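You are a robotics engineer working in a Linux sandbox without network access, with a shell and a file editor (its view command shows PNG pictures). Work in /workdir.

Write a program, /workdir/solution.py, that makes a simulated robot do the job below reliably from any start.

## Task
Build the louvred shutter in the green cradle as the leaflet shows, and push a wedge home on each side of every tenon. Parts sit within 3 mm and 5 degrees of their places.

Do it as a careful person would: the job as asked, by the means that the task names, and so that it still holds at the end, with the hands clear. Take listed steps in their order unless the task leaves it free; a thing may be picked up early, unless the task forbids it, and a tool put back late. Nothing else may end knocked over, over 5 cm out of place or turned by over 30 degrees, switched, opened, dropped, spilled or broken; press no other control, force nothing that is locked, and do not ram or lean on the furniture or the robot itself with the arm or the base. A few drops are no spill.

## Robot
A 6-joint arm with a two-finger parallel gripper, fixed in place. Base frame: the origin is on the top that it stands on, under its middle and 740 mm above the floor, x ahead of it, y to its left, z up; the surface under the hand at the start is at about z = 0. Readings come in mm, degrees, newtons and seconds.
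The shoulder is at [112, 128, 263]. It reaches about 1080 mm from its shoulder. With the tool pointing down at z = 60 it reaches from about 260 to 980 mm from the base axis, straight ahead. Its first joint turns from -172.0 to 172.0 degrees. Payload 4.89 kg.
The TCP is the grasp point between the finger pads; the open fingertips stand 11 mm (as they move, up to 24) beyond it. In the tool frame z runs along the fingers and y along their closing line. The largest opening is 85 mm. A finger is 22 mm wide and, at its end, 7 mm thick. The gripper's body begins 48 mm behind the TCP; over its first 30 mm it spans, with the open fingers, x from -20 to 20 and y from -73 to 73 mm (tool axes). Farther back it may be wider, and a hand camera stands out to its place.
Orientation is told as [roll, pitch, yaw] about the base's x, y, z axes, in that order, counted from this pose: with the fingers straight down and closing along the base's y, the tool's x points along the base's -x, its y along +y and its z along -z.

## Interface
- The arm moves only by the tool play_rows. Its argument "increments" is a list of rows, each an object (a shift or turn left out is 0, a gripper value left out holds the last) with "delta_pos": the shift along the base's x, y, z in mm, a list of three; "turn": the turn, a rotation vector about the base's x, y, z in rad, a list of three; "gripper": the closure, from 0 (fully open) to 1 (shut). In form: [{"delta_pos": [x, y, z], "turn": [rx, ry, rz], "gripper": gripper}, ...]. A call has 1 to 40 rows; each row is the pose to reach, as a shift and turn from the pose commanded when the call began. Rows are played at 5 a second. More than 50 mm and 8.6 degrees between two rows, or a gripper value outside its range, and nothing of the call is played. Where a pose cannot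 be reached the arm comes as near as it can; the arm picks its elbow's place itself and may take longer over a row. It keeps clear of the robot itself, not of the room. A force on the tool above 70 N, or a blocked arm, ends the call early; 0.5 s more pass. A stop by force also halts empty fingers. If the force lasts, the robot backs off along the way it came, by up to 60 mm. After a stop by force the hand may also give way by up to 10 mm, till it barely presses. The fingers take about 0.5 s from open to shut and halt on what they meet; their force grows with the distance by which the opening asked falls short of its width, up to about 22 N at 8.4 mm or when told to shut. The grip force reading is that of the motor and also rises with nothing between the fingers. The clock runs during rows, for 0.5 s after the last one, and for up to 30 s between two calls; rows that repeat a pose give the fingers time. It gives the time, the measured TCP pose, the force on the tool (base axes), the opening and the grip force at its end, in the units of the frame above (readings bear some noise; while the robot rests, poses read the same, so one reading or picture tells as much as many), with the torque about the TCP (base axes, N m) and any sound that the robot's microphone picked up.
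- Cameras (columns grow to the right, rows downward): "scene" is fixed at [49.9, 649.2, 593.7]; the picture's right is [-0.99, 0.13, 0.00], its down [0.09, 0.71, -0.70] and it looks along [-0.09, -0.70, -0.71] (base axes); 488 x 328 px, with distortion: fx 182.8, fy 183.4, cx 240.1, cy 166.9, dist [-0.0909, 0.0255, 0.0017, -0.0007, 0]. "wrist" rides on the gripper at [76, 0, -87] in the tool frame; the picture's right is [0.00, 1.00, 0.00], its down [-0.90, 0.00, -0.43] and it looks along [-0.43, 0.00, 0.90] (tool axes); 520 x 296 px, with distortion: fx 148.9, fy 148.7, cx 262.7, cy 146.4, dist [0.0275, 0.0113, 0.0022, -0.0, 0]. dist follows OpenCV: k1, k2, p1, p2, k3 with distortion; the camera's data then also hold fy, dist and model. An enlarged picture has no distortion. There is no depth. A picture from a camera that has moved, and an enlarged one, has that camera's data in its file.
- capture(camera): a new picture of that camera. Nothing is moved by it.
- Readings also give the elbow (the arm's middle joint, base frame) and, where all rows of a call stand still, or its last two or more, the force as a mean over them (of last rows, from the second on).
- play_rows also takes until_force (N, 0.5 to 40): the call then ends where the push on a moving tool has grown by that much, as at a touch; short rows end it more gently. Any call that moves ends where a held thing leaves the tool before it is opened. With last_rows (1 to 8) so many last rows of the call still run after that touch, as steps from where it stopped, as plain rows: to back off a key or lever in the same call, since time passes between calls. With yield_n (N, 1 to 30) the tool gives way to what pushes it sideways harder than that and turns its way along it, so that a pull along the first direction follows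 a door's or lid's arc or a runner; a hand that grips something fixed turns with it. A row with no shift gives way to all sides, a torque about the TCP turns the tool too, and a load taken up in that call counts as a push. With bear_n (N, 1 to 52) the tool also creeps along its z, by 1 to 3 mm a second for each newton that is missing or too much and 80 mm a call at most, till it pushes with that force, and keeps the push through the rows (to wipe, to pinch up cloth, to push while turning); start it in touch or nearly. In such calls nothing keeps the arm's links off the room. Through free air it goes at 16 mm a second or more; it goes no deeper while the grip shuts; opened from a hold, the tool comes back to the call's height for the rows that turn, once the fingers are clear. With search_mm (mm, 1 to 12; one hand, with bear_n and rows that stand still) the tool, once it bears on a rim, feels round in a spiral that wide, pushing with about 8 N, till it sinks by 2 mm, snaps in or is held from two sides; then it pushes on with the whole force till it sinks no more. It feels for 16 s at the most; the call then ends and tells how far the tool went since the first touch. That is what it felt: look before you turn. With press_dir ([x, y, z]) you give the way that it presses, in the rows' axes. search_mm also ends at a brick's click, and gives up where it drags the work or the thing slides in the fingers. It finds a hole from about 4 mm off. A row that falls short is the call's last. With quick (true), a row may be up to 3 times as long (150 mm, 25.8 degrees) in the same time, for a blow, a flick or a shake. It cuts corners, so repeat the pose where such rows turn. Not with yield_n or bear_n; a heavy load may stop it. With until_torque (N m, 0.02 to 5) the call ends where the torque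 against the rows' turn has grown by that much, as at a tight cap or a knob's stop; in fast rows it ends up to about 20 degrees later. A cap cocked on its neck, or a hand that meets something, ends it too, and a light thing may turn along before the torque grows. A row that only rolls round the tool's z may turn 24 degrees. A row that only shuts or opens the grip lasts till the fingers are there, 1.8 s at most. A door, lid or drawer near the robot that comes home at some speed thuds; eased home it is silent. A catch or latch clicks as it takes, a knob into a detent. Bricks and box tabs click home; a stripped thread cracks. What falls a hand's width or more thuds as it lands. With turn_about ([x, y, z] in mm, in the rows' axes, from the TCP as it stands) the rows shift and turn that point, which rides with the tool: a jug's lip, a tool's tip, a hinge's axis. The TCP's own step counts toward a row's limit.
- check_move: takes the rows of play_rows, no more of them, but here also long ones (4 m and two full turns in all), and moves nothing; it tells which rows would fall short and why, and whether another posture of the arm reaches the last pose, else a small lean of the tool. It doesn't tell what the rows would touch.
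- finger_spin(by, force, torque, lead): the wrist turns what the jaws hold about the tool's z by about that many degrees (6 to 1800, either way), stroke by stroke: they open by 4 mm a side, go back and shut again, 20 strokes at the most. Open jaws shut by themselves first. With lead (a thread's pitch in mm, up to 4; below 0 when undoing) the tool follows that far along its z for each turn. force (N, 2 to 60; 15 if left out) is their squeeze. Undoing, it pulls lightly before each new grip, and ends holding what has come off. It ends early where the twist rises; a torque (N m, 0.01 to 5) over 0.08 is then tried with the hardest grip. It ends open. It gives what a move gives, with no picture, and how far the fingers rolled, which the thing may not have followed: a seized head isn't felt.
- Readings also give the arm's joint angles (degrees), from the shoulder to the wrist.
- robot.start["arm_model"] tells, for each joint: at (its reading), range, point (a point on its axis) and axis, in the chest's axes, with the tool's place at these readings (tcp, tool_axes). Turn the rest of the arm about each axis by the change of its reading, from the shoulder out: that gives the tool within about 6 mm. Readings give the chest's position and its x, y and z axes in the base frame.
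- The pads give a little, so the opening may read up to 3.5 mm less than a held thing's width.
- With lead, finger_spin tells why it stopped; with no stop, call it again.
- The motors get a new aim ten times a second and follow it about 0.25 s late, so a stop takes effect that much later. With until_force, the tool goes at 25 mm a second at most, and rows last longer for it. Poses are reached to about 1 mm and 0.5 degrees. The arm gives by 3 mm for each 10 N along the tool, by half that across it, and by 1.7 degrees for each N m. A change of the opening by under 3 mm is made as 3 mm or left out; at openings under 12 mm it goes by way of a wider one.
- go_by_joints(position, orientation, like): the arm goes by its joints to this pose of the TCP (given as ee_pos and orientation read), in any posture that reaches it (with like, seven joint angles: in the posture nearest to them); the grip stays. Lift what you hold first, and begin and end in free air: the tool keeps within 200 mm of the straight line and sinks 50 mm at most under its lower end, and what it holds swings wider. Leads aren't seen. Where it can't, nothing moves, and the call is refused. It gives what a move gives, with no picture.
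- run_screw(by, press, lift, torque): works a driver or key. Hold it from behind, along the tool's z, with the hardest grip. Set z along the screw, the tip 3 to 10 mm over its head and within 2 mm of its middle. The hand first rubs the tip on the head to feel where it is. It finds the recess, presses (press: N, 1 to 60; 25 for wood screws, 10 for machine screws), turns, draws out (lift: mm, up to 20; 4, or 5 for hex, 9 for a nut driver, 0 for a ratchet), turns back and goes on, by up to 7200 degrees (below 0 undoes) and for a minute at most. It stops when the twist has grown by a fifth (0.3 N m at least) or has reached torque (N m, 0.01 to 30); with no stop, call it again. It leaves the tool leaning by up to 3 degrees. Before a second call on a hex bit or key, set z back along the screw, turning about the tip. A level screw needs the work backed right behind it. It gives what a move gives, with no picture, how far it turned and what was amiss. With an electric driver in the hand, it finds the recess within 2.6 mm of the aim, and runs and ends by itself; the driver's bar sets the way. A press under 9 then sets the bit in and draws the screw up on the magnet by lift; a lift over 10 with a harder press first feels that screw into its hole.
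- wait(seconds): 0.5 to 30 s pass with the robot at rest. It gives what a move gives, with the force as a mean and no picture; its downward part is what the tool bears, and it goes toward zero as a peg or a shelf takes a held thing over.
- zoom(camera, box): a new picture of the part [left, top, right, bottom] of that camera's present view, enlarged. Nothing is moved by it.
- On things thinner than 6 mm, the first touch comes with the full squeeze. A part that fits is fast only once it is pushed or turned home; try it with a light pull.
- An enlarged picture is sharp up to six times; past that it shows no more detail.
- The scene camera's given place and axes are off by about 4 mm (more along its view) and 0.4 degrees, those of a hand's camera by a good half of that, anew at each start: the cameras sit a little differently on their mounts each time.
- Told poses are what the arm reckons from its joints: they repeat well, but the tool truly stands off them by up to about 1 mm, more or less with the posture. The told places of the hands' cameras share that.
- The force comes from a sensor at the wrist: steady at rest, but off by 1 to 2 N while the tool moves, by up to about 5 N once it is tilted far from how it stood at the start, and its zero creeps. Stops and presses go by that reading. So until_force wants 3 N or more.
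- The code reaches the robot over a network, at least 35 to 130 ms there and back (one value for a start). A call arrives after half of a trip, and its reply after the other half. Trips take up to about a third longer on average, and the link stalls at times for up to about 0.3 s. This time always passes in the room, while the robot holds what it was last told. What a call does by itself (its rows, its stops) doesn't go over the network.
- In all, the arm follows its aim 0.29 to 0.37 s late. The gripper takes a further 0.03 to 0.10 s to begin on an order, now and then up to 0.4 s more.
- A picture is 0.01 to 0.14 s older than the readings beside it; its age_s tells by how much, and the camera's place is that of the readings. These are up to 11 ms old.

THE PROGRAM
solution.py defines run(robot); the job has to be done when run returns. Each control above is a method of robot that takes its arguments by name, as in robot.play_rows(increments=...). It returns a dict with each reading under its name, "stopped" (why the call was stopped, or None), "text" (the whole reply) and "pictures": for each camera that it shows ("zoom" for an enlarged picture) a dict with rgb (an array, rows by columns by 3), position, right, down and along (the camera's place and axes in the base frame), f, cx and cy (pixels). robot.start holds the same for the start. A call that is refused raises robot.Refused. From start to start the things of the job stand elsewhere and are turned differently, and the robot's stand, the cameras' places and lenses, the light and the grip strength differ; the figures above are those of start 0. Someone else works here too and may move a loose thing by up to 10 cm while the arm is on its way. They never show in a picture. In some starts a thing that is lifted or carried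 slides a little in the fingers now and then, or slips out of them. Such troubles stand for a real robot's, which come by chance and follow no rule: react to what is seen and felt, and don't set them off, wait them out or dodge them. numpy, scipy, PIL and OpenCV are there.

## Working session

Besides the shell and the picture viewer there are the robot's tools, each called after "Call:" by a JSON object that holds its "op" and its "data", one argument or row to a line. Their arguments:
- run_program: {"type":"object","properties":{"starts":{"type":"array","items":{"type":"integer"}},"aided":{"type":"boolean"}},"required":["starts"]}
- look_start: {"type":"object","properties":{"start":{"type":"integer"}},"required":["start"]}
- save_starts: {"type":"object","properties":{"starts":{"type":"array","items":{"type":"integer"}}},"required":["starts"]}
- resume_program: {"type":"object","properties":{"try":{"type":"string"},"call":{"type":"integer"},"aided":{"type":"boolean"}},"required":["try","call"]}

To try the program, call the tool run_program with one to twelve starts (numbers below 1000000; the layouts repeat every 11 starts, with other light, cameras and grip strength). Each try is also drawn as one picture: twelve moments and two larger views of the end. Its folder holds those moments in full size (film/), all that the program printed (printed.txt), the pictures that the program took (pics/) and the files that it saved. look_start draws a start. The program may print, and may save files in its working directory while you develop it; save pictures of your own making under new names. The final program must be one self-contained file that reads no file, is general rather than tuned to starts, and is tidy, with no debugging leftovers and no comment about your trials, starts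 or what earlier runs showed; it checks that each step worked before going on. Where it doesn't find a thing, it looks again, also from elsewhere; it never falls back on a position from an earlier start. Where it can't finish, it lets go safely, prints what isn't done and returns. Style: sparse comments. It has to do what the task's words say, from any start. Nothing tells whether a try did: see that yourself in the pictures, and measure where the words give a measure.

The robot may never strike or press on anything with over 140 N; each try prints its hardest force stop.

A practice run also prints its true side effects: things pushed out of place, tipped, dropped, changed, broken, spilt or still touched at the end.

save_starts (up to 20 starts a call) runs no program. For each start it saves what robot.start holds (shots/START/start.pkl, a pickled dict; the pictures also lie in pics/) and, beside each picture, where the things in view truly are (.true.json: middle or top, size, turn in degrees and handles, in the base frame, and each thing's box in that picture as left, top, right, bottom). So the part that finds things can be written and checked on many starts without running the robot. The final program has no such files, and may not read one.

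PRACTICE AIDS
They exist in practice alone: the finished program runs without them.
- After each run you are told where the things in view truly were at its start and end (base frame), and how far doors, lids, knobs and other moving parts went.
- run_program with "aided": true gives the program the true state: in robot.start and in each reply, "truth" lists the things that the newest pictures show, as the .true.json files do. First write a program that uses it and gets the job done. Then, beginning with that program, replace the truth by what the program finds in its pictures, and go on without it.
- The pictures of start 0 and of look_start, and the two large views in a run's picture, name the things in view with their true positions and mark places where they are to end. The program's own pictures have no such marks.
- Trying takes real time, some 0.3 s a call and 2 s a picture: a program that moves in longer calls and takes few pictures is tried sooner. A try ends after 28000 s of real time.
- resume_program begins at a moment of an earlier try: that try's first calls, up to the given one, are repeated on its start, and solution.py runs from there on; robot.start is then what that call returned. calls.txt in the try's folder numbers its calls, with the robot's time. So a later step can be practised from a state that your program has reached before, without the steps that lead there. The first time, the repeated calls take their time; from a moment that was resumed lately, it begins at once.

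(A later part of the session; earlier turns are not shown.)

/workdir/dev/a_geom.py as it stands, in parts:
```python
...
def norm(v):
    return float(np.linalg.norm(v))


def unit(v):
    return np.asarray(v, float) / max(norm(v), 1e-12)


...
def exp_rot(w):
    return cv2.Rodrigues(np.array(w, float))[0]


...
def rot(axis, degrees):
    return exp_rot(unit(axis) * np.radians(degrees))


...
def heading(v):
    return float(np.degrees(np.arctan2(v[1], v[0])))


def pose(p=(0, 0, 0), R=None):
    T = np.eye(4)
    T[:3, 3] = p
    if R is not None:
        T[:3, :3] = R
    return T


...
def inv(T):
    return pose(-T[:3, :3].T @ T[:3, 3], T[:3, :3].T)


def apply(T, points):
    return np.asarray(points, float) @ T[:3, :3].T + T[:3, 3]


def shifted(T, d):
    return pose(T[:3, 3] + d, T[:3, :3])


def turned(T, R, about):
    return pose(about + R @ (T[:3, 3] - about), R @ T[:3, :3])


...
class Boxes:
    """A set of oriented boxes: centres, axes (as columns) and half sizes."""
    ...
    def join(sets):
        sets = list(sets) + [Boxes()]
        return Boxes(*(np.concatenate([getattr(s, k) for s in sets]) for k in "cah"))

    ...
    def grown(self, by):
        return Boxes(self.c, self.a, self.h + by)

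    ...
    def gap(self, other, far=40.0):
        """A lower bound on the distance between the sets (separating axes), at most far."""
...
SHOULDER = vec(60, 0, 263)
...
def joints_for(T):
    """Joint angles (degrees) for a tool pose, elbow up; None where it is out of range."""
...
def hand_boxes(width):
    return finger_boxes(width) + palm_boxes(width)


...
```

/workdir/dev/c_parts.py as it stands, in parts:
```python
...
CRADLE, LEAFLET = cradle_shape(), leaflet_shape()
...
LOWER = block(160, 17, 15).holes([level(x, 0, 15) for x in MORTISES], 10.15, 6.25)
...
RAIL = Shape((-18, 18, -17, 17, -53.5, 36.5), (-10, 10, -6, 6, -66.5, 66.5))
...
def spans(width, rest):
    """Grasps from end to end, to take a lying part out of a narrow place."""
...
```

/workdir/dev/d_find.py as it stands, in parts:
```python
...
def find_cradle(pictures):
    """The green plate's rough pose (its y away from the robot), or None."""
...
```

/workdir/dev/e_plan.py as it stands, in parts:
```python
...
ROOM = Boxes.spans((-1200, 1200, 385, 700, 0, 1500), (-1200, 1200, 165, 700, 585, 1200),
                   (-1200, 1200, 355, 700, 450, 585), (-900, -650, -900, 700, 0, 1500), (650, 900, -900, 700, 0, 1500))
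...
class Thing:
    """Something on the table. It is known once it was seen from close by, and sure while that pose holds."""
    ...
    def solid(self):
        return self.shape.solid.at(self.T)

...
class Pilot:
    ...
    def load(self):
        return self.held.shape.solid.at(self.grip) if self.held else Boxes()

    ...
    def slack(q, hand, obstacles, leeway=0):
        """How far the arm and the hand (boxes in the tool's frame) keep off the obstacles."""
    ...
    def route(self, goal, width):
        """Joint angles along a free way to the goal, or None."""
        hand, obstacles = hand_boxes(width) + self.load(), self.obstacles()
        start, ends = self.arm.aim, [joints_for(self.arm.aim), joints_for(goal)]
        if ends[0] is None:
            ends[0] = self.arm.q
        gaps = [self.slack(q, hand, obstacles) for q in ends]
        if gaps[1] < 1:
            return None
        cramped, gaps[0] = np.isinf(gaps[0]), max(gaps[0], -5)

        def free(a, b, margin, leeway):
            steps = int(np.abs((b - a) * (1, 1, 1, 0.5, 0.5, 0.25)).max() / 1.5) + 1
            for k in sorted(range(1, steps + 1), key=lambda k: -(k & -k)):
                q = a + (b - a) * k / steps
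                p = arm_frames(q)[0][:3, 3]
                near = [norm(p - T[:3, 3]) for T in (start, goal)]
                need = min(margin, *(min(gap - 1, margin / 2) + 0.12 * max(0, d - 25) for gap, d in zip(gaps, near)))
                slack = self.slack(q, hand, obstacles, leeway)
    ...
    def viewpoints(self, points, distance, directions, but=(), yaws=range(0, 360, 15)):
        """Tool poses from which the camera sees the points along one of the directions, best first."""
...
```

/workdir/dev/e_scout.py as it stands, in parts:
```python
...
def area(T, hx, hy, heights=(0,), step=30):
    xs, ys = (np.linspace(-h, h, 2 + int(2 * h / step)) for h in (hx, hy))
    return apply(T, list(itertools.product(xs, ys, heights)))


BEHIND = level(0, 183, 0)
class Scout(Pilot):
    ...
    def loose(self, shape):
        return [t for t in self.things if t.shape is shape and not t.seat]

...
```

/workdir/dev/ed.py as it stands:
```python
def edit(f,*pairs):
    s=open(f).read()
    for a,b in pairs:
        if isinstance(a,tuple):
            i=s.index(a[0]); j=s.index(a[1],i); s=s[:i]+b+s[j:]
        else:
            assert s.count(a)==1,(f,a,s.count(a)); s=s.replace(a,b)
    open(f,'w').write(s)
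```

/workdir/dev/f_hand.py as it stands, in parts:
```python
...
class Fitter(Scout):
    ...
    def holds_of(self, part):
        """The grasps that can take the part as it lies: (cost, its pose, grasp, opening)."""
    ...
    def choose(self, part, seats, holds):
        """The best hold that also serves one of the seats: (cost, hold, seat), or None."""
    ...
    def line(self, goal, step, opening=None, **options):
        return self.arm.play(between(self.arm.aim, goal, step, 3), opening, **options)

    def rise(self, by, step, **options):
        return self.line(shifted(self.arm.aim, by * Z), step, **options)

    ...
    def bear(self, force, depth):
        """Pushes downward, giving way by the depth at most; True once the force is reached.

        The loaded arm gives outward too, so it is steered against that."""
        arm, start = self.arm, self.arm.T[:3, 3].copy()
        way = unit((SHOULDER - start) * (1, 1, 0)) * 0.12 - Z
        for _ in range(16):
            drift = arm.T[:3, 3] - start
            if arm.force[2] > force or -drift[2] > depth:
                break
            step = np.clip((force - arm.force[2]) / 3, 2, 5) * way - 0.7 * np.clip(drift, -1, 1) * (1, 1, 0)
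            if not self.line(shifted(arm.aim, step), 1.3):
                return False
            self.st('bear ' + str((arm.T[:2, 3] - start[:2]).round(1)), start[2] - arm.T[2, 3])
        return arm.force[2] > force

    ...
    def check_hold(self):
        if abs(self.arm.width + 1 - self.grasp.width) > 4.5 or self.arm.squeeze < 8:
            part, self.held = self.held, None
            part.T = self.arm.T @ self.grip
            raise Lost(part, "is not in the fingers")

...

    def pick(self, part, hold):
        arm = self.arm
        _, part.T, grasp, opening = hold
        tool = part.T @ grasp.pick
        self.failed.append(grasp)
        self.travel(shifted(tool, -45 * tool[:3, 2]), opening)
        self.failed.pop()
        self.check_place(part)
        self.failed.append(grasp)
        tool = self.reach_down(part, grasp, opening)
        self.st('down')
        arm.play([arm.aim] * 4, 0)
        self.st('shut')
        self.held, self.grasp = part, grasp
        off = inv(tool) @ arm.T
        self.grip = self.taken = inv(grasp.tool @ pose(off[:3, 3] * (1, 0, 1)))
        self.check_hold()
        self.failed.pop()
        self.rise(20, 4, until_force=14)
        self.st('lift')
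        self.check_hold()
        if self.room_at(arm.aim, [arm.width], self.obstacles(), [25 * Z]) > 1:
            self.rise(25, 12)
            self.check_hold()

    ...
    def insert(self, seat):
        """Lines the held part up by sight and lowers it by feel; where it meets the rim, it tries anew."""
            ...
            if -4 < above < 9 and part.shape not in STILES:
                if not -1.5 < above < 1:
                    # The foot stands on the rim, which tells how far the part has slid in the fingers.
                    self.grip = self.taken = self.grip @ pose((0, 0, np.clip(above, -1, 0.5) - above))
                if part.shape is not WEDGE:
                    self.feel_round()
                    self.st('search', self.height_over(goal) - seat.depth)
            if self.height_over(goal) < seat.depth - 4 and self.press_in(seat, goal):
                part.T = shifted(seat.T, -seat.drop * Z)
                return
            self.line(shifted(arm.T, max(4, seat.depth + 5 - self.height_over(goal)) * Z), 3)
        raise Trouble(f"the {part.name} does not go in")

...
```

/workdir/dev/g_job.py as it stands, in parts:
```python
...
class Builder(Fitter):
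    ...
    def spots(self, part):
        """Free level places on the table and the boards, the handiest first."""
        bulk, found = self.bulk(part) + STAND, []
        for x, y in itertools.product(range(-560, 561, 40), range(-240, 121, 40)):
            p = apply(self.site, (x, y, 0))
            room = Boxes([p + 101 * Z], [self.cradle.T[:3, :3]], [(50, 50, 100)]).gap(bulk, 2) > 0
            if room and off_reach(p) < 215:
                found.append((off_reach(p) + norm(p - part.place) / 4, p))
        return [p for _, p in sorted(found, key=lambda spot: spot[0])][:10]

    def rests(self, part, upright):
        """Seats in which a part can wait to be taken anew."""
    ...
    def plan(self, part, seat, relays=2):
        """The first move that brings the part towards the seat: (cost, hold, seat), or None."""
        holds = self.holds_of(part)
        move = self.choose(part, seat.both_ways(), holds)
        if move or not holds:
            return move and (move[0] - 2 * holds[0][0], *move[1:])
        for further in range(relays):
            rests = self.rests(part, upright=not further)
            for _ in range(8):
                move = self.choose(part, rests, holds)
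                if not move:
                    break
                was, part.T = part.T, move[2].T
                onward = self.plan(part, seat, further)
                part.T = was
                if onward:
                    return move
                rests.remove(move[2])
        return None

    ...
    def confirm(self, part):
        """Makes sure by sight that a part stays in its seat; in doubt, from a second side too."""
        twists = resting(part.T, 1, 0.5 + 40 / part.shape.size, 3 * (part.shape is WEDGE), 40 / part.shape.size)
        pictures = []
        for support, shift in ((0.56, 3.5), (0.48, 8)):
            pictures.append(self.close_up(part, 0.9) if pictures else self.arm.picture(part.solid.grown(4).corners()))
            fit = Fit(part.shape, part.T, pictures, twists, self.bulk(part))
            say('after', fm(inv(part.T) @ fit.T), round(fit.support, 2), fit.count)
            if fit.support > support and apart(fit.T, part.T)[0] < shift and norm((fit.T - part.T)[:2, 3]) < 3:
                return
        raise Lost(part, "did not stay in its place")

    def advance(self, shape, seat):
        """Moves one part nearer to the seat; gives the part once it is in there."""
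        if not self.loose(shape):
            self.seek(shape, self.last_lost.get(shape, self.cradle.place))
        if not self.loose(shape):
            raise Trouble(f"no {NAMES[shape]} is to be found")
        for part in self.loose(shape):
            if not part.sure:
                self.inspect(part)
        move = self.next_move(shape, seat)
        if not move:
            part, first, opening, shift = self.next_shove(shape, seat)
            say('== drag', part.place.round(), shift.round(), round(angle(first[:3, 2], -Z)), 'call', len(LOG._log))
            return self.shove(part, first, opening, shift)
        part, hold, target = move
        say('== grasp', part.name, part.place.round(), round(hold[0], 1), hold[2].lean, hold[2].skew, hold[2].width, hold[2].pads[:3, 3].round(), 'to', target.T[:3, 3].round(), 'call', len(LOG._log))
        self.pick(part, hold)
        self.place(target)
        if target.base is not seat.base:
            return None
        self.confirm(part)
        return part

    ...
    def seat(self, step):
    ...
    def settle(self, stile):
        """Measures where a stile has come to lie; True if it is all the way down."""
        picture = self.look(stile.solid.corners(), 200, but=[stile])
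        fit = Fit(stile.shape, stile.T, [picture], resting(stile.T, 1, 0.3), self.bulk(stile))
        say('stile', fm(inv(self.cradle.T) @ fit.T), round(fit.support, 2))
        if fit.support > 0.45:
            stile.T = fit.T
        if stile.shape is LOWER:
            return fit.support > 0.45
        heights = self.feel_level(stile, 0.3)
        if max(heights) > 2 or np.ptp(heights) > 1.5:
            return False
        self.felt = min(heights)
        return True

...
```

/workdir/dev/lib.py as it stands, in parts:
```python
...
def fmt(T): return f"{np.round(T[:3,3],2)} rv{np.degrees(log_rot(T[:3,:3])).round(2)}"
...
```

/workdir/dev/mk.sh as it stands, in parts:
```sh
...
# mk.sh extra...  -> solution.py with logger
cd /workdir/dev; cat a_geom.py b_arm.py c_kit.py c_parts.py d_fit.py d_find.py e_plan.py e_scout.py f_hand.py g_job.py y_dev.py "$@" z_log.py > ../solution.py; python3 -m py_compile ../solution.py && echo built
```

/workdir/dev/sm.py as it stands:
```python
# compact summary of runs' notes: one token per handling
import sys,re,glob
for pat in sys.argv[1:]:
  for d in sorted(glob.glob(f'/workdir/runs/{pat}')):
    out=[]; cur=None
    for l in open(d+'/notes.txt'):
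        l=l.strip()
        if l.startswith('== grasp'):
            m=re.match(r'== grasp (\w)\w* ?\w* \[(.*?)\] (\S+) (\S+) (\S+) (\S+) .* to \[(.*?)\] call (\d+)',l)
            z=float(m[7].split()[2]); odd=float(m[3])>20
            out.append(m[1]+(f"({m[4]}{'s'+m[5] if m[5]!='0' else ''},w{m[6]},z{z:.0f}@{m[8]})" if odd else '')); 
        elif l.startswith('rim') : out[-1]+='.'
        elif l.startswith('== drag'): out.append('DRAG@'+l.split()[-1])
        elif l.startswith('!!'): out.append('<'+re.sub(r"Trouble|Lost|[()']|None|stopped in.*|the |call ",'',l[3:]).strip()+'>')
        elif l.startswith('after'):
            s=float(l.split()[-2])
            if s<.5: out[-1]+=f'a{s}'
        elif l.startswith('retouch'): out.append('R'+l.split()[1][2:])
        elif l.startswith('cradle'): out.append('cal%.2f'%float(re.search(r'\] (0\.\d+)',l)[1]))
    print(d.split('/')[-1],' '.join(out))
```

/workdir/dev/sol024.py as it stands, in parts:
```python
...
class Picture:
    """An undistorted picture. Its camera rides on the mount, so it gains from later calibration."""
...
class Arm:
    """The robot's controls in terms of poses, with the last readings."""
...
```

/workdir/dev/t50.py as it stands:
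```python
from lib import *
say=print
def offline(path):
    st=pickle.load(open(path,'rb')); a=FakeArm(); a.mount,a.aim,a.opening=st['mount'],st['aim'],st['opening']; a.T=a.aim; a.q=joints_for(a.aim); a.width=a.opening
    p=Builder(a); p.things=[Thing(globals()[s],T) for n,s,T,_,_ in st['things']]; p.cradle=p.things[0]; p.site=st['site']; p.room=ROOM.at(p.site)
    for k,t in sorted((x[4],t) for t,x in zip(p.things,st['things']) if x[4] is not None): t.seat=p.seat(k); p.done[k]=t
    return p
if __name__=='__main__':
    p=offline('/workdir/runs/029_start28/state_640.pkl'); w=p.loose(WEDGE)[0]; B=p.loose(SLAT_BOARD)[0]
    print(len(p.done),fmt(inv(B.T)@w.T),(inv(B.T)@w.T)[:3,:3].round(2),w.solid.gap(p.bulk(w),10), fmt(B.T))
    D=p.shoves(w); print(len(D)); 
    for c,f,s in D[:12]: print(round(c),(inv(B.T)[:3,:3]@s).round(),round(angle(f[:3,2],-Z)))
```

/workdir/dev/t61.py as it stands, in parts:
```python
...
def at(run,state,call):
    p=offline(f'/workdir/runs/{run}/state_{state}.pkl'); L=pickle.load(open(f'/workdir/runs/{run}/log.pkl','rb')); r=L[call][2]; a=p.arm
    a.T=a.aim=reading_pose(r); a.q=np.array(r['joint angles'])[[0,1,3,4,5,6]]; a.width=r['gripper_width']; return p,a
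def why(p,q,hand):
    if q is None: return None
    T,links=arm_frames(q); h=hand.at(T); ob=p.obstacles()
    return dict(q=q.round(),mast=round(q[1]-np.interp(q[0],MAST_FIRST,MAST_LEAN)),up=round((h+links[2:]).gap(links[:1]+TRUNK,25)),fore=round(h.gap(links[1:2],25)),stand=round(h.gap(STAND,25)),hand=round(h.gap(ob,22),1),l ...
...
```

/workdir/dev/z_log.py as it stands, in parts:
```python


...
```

View /workdir/runs/041_start113/film.png

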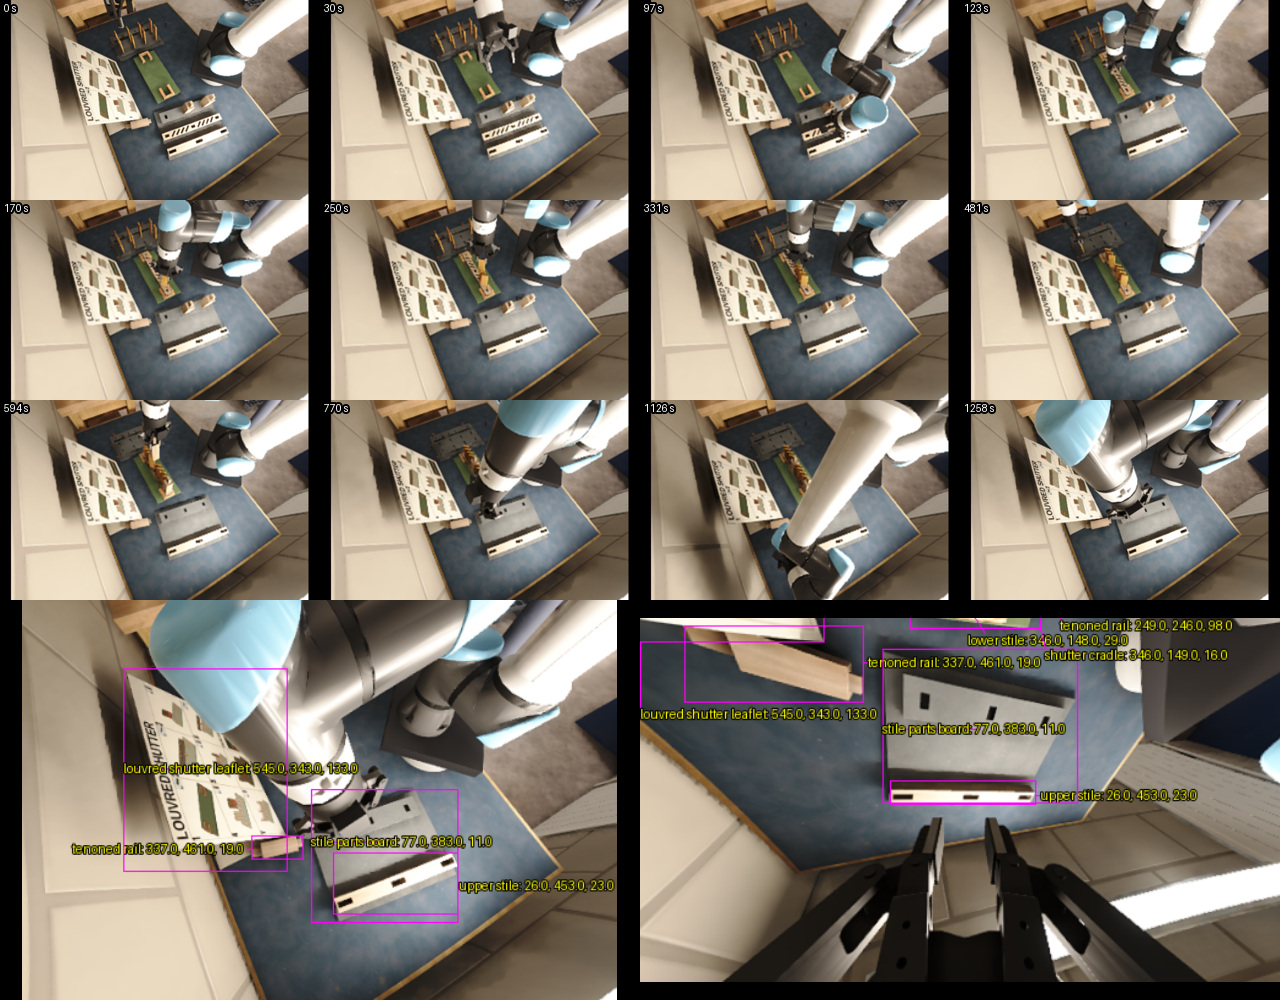

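```bash
cd /workdir/dev; cat > t62.py <<'E'
from t61 import *
run='041_start113'; p,a=at(run,319,345); part=p.loose(RAIL)[0]; C=p.cradle.T; seat=p.seat(11)
print(fmt(part.T))
for T in (part.T,pose((337.1,460.5,19.2),exp_rot(np.radians([-81.6,43.9,-49.3])))):
    part.T=T; H=p.holds_of(part); print([(round(h[0]),h[2].width,h[2].lean) for h in H], len(p.spots(part)), [ (inv(C)@pose(s))[:2,3].round() for s in p.spots(part)][:10])
    R=p.rests(part,False); print(len(R)); 
    for k in range(10):
        m=p.choose(part,R,H)
        if not m: break
        part.T=m[2].T; print((inv(C)@part.T)[:2,3].round(),round(heading(part.T[:3,2])),len(p.holds_of(part)),p.plan(part,seat,1) is not None,end=' | '); part.T=T; R.remove(m[2])
    print()
L=pickle.load(open('/workdir/runs/041_start115/log.pkl','rb')); S=L[0][2]
class R: start=S
a=Arm(R); p=Builder(a); C=find_cradle([Picture(S['pictures']['scene']),Picture(a.lens,a)]); print(fmt(C),S['ee_pos'],a.q)
p.cradle=Thing(CRADLE,C); p.things,p.site,p.room=[p.cradle],C,ROOM.at(C); p.unseen=Boxes.spans((-650,650,-450,400,0,145)).at(C)+LEAFLET.solid.grown((75,25,25)).at(C@BEHIND)
print(why(p,joints_for(a.aim),hand_boxes(85)))
for yaw in (90,0,270):
    for st in (1,1.3,.8,1.7):
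        V=p.viewpoints(area(C,180,80,[12]),280*st,(-Z,),p.things,yaws=[heading(C[:3,0])+yaw]); print(yaw,st,len(V),[p.route(T,85) is not None for T in V],end=' | ')
E
OMP_NUM_THREADS=1 python3 t62.py
```

```text
Traceback (most recent call last):
  File "/workdir/dev/t62.py", line 2, in <module>
    run='041_start113'; p,a=at(run,319,345); part=p.loose(RAIL)[0]; C=p.cradle.T; seat=p.seat(11)
                            ~~^^^^^^^^^^^^^
  File "/workdir/dev/t61.py", line 6, in at
    a.T=a.aim=reading_pose(r); a.q=np.array(r['joint angles'])[[0,1,3,4,5,6]]; a.width=r['gripper_width']; return p,a
              ~~~~~~~~~~~~^^^
  File "/workdir/dev/lib.py", line 24, in reading_pose
    ro,pi,ya=r['orientation']; return pose(r['ee_pos'],rot(Z,ya)@rot(Y,pi)@rot(X,ro)@DOWN)
             ~^^^^^^^^^^^^^^^
KeyError: 'orientation'
```

```bash
cd /workdir/dev; sed -i "s/r=L\[call\]\[2\]; a=p.arm/r=[x[2] for x in L[:call+1] if 'ee_pos' in x[2]][-1]; a=p.arm/" t61.py; OMP_NUM_THREADS=1 python3 t62.py
```

```text
[336.8 460.8  19. ] rv[48.  91.1 89.7]
[(115, 20, 90), (122, 20, -90)] 10 [array([-560.,    2.]), array([-560.,  -38.]), array([-560.,   42.]), array([-520.,  122.]), array([-560.,  -78.]), array([-560.,   82.]), array([-560., -118.]), array([-560.,  122.]), array([-560., -158.]), array([-560., -198.])]
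118
[-560.    2.] 61 56 False | [-560.  -38.] 61 54 False | [-560.    2.] -179 44 False | [-560.    2.] -149 56 False | [-560.    2.] 91 25 False | [-560.   42.] 61 55 False | [-560.   42.] 91 32 False | [-560.    2.] 31 52 True | [-560.  -38.] -179 44 False | [-560.   42.] 121 38 False | 
[(115, 20, 90), (122, 20, -90)] 10 [array([-560.,    2.]), array([-560.,  -38.]), array([-560.,   42.]), array([-520.,  122.]), array([-560.,  -78.]), array([-560.,   82.]), array([-560., -118.]), array([-560.,  122.]), array([-560., -158.]), array([-560., -198.])]
118
[-560.    2.] 60 56 False | [-560.  -38.] 60 56 False | [-560.    2.] -180 44 False | [-560.    2.] -150 56 False | [-560.    2.] 90 26 False | [-560.   42.] 60 55 False | [-560.   42.] 90 29 False | [-560.  -38.] -180 44 False | [-560.   42.] 120 37 False | [-560.  -38.] -150 57 False | 
[310. 115.   0.] rv[  0.   0. -45.] [562.3, 259.9, 265.9] [ 13.7  13.  102.5 115.5  90.   13.6]
{'q': array([ 14.,  13., 103., 116.,  90.,  14.]), 'mast': 66, 'up': 25, 'fore': 25, 'stand': 25, 'hand': -22.6, 'links': 6.4}
90 1 4 [False, False, False, False] | 90 1.3 3 [False, False, False] | 90 0.8 0 [] | 90 1.7 3 [False, False, False] | 0 1 4 [False, False, False, False] | 0 1.3 4 [False, False, False, False] | 0 0.8 0 [] | 0 1.7 4 [False, False, False, False] | 270 1 4 [False, False, False, False] | 270 1.3 4 [False, False, False, False] | 270 0.8 0 [] | 270 1.7 3 [False, False, False] | 
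```

```bash
cd /workdir/dev; cat > /tmp/e.py <<'E'
import sys; sys.path.insert(0,'/workdir/dev')
from ed import *
edit('e_plan.py',
 ('''        cramped, gaps[0] = np.isinf(gaps[0]), max(gaps[0], -5)
''','''        cramped, gaps[0] = np.isinf(gaps[0]), max(self.slack(ends[0], hand, obstacles, 60), -40)
'''))
edit('g_job.py',
 ('''        return [p for _, p in sorted(found, key=lambda spot: spot[0])][:10]
''','''        spots = []
        for _, p in sorted(found, key=lambda spot: spot[0]):
            if all(norm(p - spot) > 70 for spot in spots):
                spots.append(p)
        return spots[:10]
'''),
 ('            for _ in range(8):\n','            for _ in range(30 if further else 8):\n'),
 ('''        self.confirm(part)
''','''        part.T = shifted(seat.T, -seat.drop * Z)
        self.confirm(part)
'''),
 ('''        if stile.shape is LOWER:
''','''        if stile.shape is LOWER:
            # The cradle is loose, and may have given way to the stile.
            off = apply(inv(self.cradle.T), stile.place) * (1, 1, 0)
            self.cradle.T = self.cradle.T @ pose(off - np.clip(off, -0.7, 0.7))
'''))
edit('f_hand.py',
 ('''        way = unit((SHOULDER - start) * (1, 1, 0)) * 0.12 - Z
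''','''        inward = 0.12 * unit((SHOULDER - start) * (1, 1, 0))
'''),
 ('''            step = np.clip((force - arm.force[2]) / 3, 2, 5) * way - 0.7 * np.clip(drift, -1, 1) * (1, 1, 0)
''','''            way = inward * (arm.force[2] > 8 or force > 20 and drift[2] > -1) - Z
            step = np.clip((force - arm.force[2]) / 3, 2, 5) * way - 0.7 * np.clip(drift, -1, 1) * (1, 1, 0)
'''),
 ('''        self.rise(20, 4, until_force=14)
        self.st('lift')
        self.check_hold()
''','''        if not self.draw_clear():
            self.rise(20, 4, until_force=14)
        self.st('lift')
        self.check_hold()
'''),
 ('''    def pick(self, part, hold):
''','''    def draw_clear(self):
        """Draws the held part sideways if it lies under something; True if it did."""
        aim, load = self.arm.aim, self.load().at(self.arm.aim)
        hand, obstacles = hand_boxes(self.arm.width) + self.load(), self.obstacles()
        overhang = Boxes.join(t.solid for t in self.things if t.shape is LEAFLET)
        if load.at(pose(20 * Z)).gap(overhang, 5) > 2:
            return False
        for reach in (20, 35, 50, 70):
            goals = [shifted(aim, 12 * Z + reach * rot(Z, way) @ X) for way in range(0, 360, 20)]
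            goal = max(goals, key=lambda T: min(self.slack(joints_for(shifted(T, d * Z)), hand, obstacles) for d in (0, 30)))
            if self.slack(joints_for(goal), hand, obstacles) > 5:
                self.rise(10, 3, until_force=8)
                self.line(goal, 5, until_force=10)
                return True
        return False

    def pick(self, part, hold):
'''))
E
python3 /tmp/e.py; OMP_NUM_THREADS=1 python3 t62.py | tail -2; cat > t63.py <<'E'
from t61 import *
import time
run='041_start113'; p,a=at(run,319,345); part=p.loose(RAIL)[0]; C=p.cradle.T; seat=p.seat(11); T0=part.T; rng=np.random.default_rng(0)
print([(inv(C)@pose(s))[:2,3].round() for s in p.spots(part)])
for k in range(6):
    part.T=shifted(turned(T0,rot(Z,rng.normal()*2),T0[:3,3]),rng.normal(size=3)*(1,1,.2)); t=time.time(); m=p.plan(part,seat); print(m and ((inv(C)@m[2].T)[:3,3].round(),round(heading(m[2].T[:3,2])),m[1][2].lean),round(time.time()-t))
E
OMP_NUM_THREADS=1 python3 t63.py; OMP_NUM_THREADS=1 python3 -c "
import re
print([l.strip()[:60] for l in open('/workdir/runs/029_start25/notes.txt') if l.startswith('== grasp rail')])"; python3 sm.py 029_start25
```

```text
{'q': array([ 14.,  13., 103., 116.,  90.,  14.]), 'mast': 66, 'up': 25, 'fore': 25, 'stand': 25, 'hand': -22.6, 'links': 6.4}
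90 1 4 [True, True, True, True] | 90 1.3 3 [True, True, True] | 90 0.8 0 [] | 90 1.7 3 [True, True, True] | 0 1 4 [True, True, True, True] | 0 1.3 4 [True, True, True, True] | 0 0.8 0 [] | 0 1.7 4 [True, True, True, True] | 270 1 4 [True, True, True, True] | 270 1.3 4 [True, True, True, True] | 270 0.8 0 [] | 270 1.7 3 [True, True, True] | [array([-560.,    2.]), array([-520.,  122.]), array([-560.,  -78.]), array([-560., -158.]), array([ 440., -239.]), array([-560., -238.]), array([-480., -238.]), array([ 520., -239.]), array([ 520., -159.]), array([520., -79.])]
(array([-560.,    2.,   17.]), 31, 90) 4
(array([-520.,  122.,   17.]), -120, 90) 6
(array([-520.,  122.,   17.]), -120, 90) 6
(array([-560.,    2.,   17.]), -124, 90) 4
(array([-520.,  122.,   17.]), -120, 90) 6
(array([-560.,    2.,   17.]), 31, 90) 5
['== grasp rail [ 35. 253.  75.] 19.0 -38 0 34 [ 1.  0. 22.] t', '== grasp rail [124. 318.  75.] 6.0 12 0 34 [ 0.  0. 22.] to ', '== grasp rail [337. 461.  19.] 115.0 90 0.0 20 [ -0.  -3. -6', '== grasp rail [-77. 517.  17.] 87.5 -35 0.0 20 [ 0.  2. 51.]']
029_start25 cal0.78 l. s. s.. s. s.. s. s. s. s. r.. r. r(90s0.0,w20,z17@347) r(-35s0.0,w20,z98@366). u. <wedge is not where it was seen 453> <wedge is not where it was seen 473> w. w. w. w. w. w. R-1.6 R-1.7 R-1.0 R-1.2 R-0.9 R-0.9
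```

```bash
cd /workdir; ls dev; wc -l dev/[a-g]_*.py dev/y_dev.py dev/z_log.py; cat dev/mk.sh; ls runs | tail -20
```

```text
a_geom.py
b_arm.py
ba.py
base0.py
c_kit.py
c_parts.py
cal014.pkl
cal014b.pkl
case
ck.py
d_find.py
d_fit.py
dbg.py
dry.py
e1.py
e10.py
e11.py
e12.py
e13.py
e14.py
e15.py
e16.py
e17.py
e18.py
e19.py
e2.py
e3.py
e4.py
e5.py
e6.py
e7.py
e8.py
e9.py
e_plan.py
e_scout.py
ed.py
f_hand.old
f_hand.py
fake.py
fin.py
g_job.old
g_job.py
insp.pkl
lg.py
lib.py
mk.sh
mo.py
mounts.pkl
off.py
replay.py
rp.py
sm.py
sol024.py
sv.py
t1.py
t10.py
t11.py
t12.py
t13.py
t14.py
t15.py
t16.py
t17.py
t18.py
t19.py
t2.py
t20.py
t21.py
t22.py
t23.py
t24.py
t25.py
t26.py
t27.py
t28.py
t29.py
t3.py
t30.py
t31.py
t32.py
t33.py
t34.py
t35.py
t36.py
t37.py
t38.py
t39.py
t4.py
t40.py
t41.py
t42.py
t43.py
t44.py
t45.py
t46.py
t47.py
t48.py
t49.py
t5.py
t50.py
t51.py
t52.py
t53.py
t54.py
t55.py
t56.py
t57.py
t58.py
t59.py
t6.py
t60.py
t61.py
t62.py
t63.py
t7.py
t8.py
t9.py
truths.py
w_world.py
worlds.pkl
y_dev.py
z_log.py
   246 dev/a_geom.py
   133 dev/b_arm.py
    64 dev/c_kit.py
   134 dev/c_parts.py
   196 dev/d_find.py
   152 dev/d_fit.py
   169 dev/e_plan.py
   245 dev/e_scout.py
   388 dev/f_hand.py
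   310 dev/g_job.py
    19 dev/y_dev.py
    25 dev/z_log.py
  2081 total
#!/bin/bash
# mk.sh extra...  -> solution.py with logger
cd /workdir/dev; cat a_geom.py b_arm.py c_kit.py c_parts.py d_fit.py d_find.py e_plan.py e_scout.py f_hand.py g_job.py y_dev.py "$@" z_log.py > ../solution.py; python3 -m py_compile ../solution.py && echo built
032_start30
033_start101
033_start103
033_start104
033_start105
033_start106
033_start108
034_start105
035_start105
036_start105
037_start103
038_start103
039_start106
040_start106
041_start110
041_start111
041_start112
041_start113
041_start114
041_start115
```

```bash
cd /workdir; cat dev/g_job.py
```

```text
# ---------------------------------------------------------------- the job


STEPS = ([(LOWER, 0)] + [(SLAT, x) for x in SLOTS] + [(RAIL, x) for x in MORTISES] + [(UPPER, 0)]
         + [(WEDGE, x + side) for x in MORTISES for side in both(13.6)])


def off_reach(p):
    return abs(norm((p - SHOULDER)[:2]) - 545)


class Builder(Fitter):
    def __init__(self, arm):
        super().__init__(arm)
        self.done, self.driven = {}, set()
        self.felt, self.push = 0.0, 50

    def spots(self, part):
        """Free level places on the table and the boards, the handiest first."""
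        bulk, found = self.bulk(part) + STAND, []
        for x, y in itertools.product(range(-560, 561, 40), range(-240, 121, 40)):
            p = apply(self.site, (x, y, 0))
            room = Boxes([p + 101 * Z], [self.cradle.T[:3, :3]], [(50, 50, 100)]).gap(bulk, 2) > 0
            if room and off_reach(p) < 215:
                found.append((off_reach(p) + norm(p - part.place) / 4, p))
        spots = []
        for _, p in sorted(found, key=lambda spot: spot[0]):
            if all(norm(p - spot) > 70 for spot in spots):
                spots.append(p)
        return spots[:10]

    def rests(self, part, upright):
        """Seats in which a part can wait to be taken anew."""
        if upright and part.shape in (SLAT, WEDGE):
            boards = self.loose(SLAT_BOARD)
            if part.shape is SLAT:
                seats = [Seat(boards, level(x, y, BOARD + 55.5), 14, 8) for x, y in SLAT_PLACES]
            else:
                seats = [Seat(boards, level(x, y, BOARD + 20, 90), 11, drop=3) for x, y in WEDGE_PLACES]
            return [way for seat in seats for way in seat.both_ways()
                    if all(norm(t.place - seat.T[:3, 3]) > 25 for t in self.loose(part.shape))]
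        R = np.eye(3) if upright else part.T[:3, :3]
        seats = [Seat([], self.at_rest(part.shape, pose(p, rot(Z, yaw) @ R)))
                 for p in self.spots(part) for yaw in range(0, 360, 30)]
        bulk = self.bulk(part)
        return [seat for seat in seats if part.shape.solid.at(shifted(seat.T, 2 * Z)).gap(bulk, 2) > 1]

    def plan(self, part, seat, relays=2):
        """The first move that brings the part towards the seat: (cost, hold, seat), or None."""
        holds = self.holds_of(part)
        move = self.choose(part, seat.both_ways(), holds)
        if move or not holds:
            return move and (move[0] - 2 * holds[0][0], *move[1:])
        for further in range(relays):
            rests = self.rests(part, upright=not further)
            for _ in range(30 if further else 8):
                move = self.choose(part, rests, holds)
                if not move:
                    break
                was, part.T = part.T, move[2].T
                onward = self.plan(part, seat, further)
                part.T = was
                if onward:
                    return move
                rests.remove(move[2])
        return None

    def next_move(self, shape, seat):
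        """The handiest part and what to do with it: (part, hold, seat), or None."""
        for relays in (0, 2):
            moves = [(move, part) for part in self.loose(shape) for move in [self.plan(part, seat, relays)] if move]
            if moves:
                (_, hold, target), part = min(moves, key=lambda move: move[0][0])
                return part, hold, target
        return None

    def next_shove(self, shape, seat):
        """A push after which one of the parts can be taken, else one that brings it nearer to mid-reach."""
        best = (10, None)
        for part in self.loose(shape):
            was = part.T
            for shove in self.shoves(part) if abs(was[2, 2]) < 0.7 else []:
                part.T = shifted(was, shove[-1])
                onward, gain = self.plan(part, seat), off_reach(was[:3, 3]) - off_reach(part.place)
                part.T = was
                if onward:
                    return part, *shove
                if gain > best[0]:
                    best = gain, (part, *shove)
        if not best[1]:
            part.known = False
            raise Lost(part, "cannot be reached")
        return best[1]

    def place(self, seat):
        part = self.held
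        if seat.base:
            self.insert(seat)
        else:
            self.set_down(seat)
        part.sure = bool(seat.base) and not seat.drop
        self.release()

    def put_away(self):
        """Sets the held part down somewhere safe."""
        part = self.held
        self.check_hold()
        part.T = self.arm.T @ self.grip
        for rests in (self.rests(part, upright=True), self.rests(part, upright=False)):
            move = self.choose(part, rests, [(0, part.T, self.grasp, 0)])
            if move:
                try:
                    return self.place(move[2])
                except Lost:
                    raise
                except Trouble:
                    self.check_hold()
        self.touch(self.arm.T[2, 3])
        part.T = self.arm.T @ self.grip
        self.release()
        raise Lost(part, "had to be let go")

    def retrieve(self, part):
        """Forgets a part and searches for it, keeping above the stretch where it may be."""
        arm, reach = self.arm, 110 + part.shape.size
        self.things.remove(part)
        if part.known:
            self.last_lost[part.shape] = part.place
        else:
            self.decoys[part.shape].append(part.place)
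        near = self.last_lost.get(part.shape, part.place)
        arm.play([arm.aim] * 3, min(FULL_OPENING, arm.width + 10) if not arm.opening else None)
        self.unseen = Boxes.spans((-reach, reach, -reach, reach, 0, BOARD + 2 * min(part.shape.size, 67)))
        self.unseen = self.unseen.at(level(*near[:2], 0))
        try:
            self.seek(part.shape, near)
        finally:
            self.unseen = Boxes()

    def confirm(self, part):
        """Makes sure by sight that a part stays in its seat; in doubt, from a second side too."""
        twists = resting(part.T, 1, 0.5 + 40 / part.shape.size, 3 * (part.shape is WEDGE), 40 / part.shape.size)
        pictures = []
        for support, shift in ((0.56, 3.5), (0.48, 8)):
            pictures.append(self.close_up(part, 0.9) if pictures else self.arm.picture(part.solid.grown(4).corners()))
            fit = Fit(part.shape, part.T, pictures, twists, self.bulk(part))
            say('after', fm(inv(part.T) @ fit.T), round(fit.support, 2), fit.count)
            if fit.support > support and apart(fit.T, part.T)[0] < shift and norm((fit.T - part.T)[:2, 3]) < 3:
                return
        raise Lost(part, "did not stay in its place")

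    def advance(self, shape, seat):
        """Moves one part nearer to the seat; gives the part once it is in there."""
        if not self.loose(shape):
            self.seek(shape, self.last_lost.get(shape, self.cradle.place))
        if not self.loose(shape):
            raise Trouble(f"no {NAMES[shape]} is to be found")
        for part in self.loose(shape):
            if not part.sure:
                self.inspect(part)
        move = self.next_move(shape, seat)
        if not move:
            part, first, opening, shift = self.next_shove(shape, seat)
            say('== drag', part.place.round(), shift.round(), round(angle(first[:3, 2], -Z)), 'call', len(LOG._log))
            return self.shove(part, first, opening, shift)
        part, hold, target = move
        say('== grasp', part.name, part.place.round(), round(hold[0], 1), hold[2].lean, hold[2].skew, hold[2].width, hold[2].pads[:3, 3].round(), 'to', target.T[:3, 3].round(), 'call', len(LOG._log))
        self.pick(part, hold)
        self.place(target)
        if target.base is not seat.base:
            return None
        part.T = shifted(seat.T, -seat.drop * Z)
        self.confirm(part)
        return part

    def fill(self, shape, seat):
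        """Puts a part into the seat, getting over what goes wrong on the way."""
        troubles = 0
        for _ in range(24):
            try:
                if self.held:
                    self.put_away()
                part = self.advance(shape, seat)
                if part:
                    part.seat = seat
                    return part
            except Trouble as trouble:
                say('!!', repr(trouble), 'call', len(LOG._log), self.arm.stopped)
                troubles += 1 if self.loose(shape) else 5
                if troubles > 9:
                    raise
                if isinstance(trouble, Lost):
                    self.retrieve(trouble.part)
        raise Trouble(f"the {NAMES[shape]} could not be brought to its place")

    def seat(self, step):
        shape, x = STEPS[step]
        if shape is LOWER:
            return Seat([self.cradle], level(0, 0, PLATE + 15), 18, 12)
        marks = [self.done[0], self.cradle]
        if shape is SLAT:
            return Seat(marks, level(x, 0, 56.5, 45), 14, 8, self.cradle.T[:3, :3] @ vec(14, -14, 0))
        if shape is RAIL:
            return Seat(marks, level(x, 0, 68.5), 13, 12, (0, 0, 80))
        if shape is UPPER:
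            return Seat(marks, level(0, 0, 120), 30, 25)
        return Seat([self.done[STEPS.index((UPPER, 0))]], level(x, 0, 21), 11, drop=7)

    def settle(self, stile):
        """Measures where a stile has come to lie; True if it is all the way down."""
        picture = self.look(stile.solid.corners(), 200, but=[stile])
        fit = Fit(stile.shape, stile.T, [picture], resting(stile.T, 1, 0.3), self.bulk(stile))
        say('stile', fm(inv(self.cradle.T) @ fit.T), round(fit.support, 2))
        if fit.support > 0.45:
            stile.T = fit.T
        if stile.shape is LOWER:
            # The cradle is loose, and may have given way to the stile.
            off = apply(inv(self.cradle.T), stile.place) * (1, 1, 0)
            self.cradle.T = self.cradle.T @ pose(off - np.clip(off, -0.7, 0.7))
            return fit.support > 0.45
        heights = self.feel_level(stile, 0.3)
        if max(heights) > 2 or np.ptp(heights) > 1.5:
            return False
        self.felt = min(heights)
        return True

    def feel_level(self, stile, limit):
        """The upper stile's height near both ends, after pressing it down where it is above the limit."""
        heights = [self.press(apply(stile.T, (x, 0, 15)), 25, unless_below=limit) for x in both(90)]
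        return [np.inf if height is None else height for height in heights]

    def take_back(self, step):
        part = self.done.pop(step)
        part.seat, part.sure = None, False
        return part

    def lies_flat(self):
        """Feels whether pushing the wedges has lifted the upper stile; if so, it is pressed down for a new round."""
        stile = self.done[STEPS.index((UPPER, 0))]
        if max(self.feel_level(stile, np.inf)) < self.felt + 1.5:
            return True
        say('!! lifted')
        self.feel_level(stile, -np.inf)
        self.driven.clear()
        self.push = 25
        return False

    def drive(self, step):
        """Pushes a wedge home and feels that it stands no higher than a tight wedge does."""
        height = self.press(apply(self.done[step].seat.T, (0, 0, 10)), self.push)
        if height is None:
            self.retrieve(self.take_back(step))
        elif height < self.felt + 2.5:
            self.driven.add(step)
        elif self.lies_flat():
            self.take_back(step)

    def assemble(self):
        for _ in range(len(STEPS) + 5 * KIT[WEDGE]):
            save_state(self)
            free = [step for step in range(len(STEPS)) if step not in self.done]
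            slack = [step for step, part in self.done.items() if part.shape is WEDGE and step not in self.driven]
            if free:
                self.done[free[0]] = part = self.fill(STEPS[free[0]][0], self.seat(free[0]))
                if part.shape in STILES and not self.settle(part):
                    say('!! not settled')
                    self.take_back(free[0])
            elif slack:
                self.drive(slack[0])
            elif self.lies_flat():
                return
        raise Trouble("the parts do not stay home")

    def build(self):
        self.find_site()
        self.survey()
        self.assemble()

    def withdraw(self):
        """Lets go of what is held and lifts the hand clear."""
        try:
            if self.held:
                self.put_away()
        except Trouble:
            pass
        for rise in (90, 50):
            goal = shifted(self.arm.aim, rise * Z)
            if self.route(goal, self.arm.width) is not None:
                self.travel(goal)
                break

    def undone(self):
        left = [NAMES[shape] for step, (shape, _) in enumerate(STEPS) if step not in self.done]
        notes = [f"{left.count(name)} x {name} not fitted" for name in dict.fromkeys(left)]
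        return notes + [f"{KIT[WEDGE] - len(self.driven)} x wedge not pushed home"] * (len(self.driven) < KIT[WEDGE])


def run(robot):
    builder = Builder(Arm(robot))
    try:
        builder.build()
    except Exception as trouble:
        say('!! END', __import__('traceback').format_exc())
        print("Stopped:", trouble)
    try:
        builder.withdraw()
    except Exception as trouble:
        say('!! END', __import__('traceback').format_exc())
        print("The hand could not withdraw:", trouble)
    print("Not done: " + "; ".join(builder.undone()) if builder.undone() else "The shutter is built and wedged.")
```

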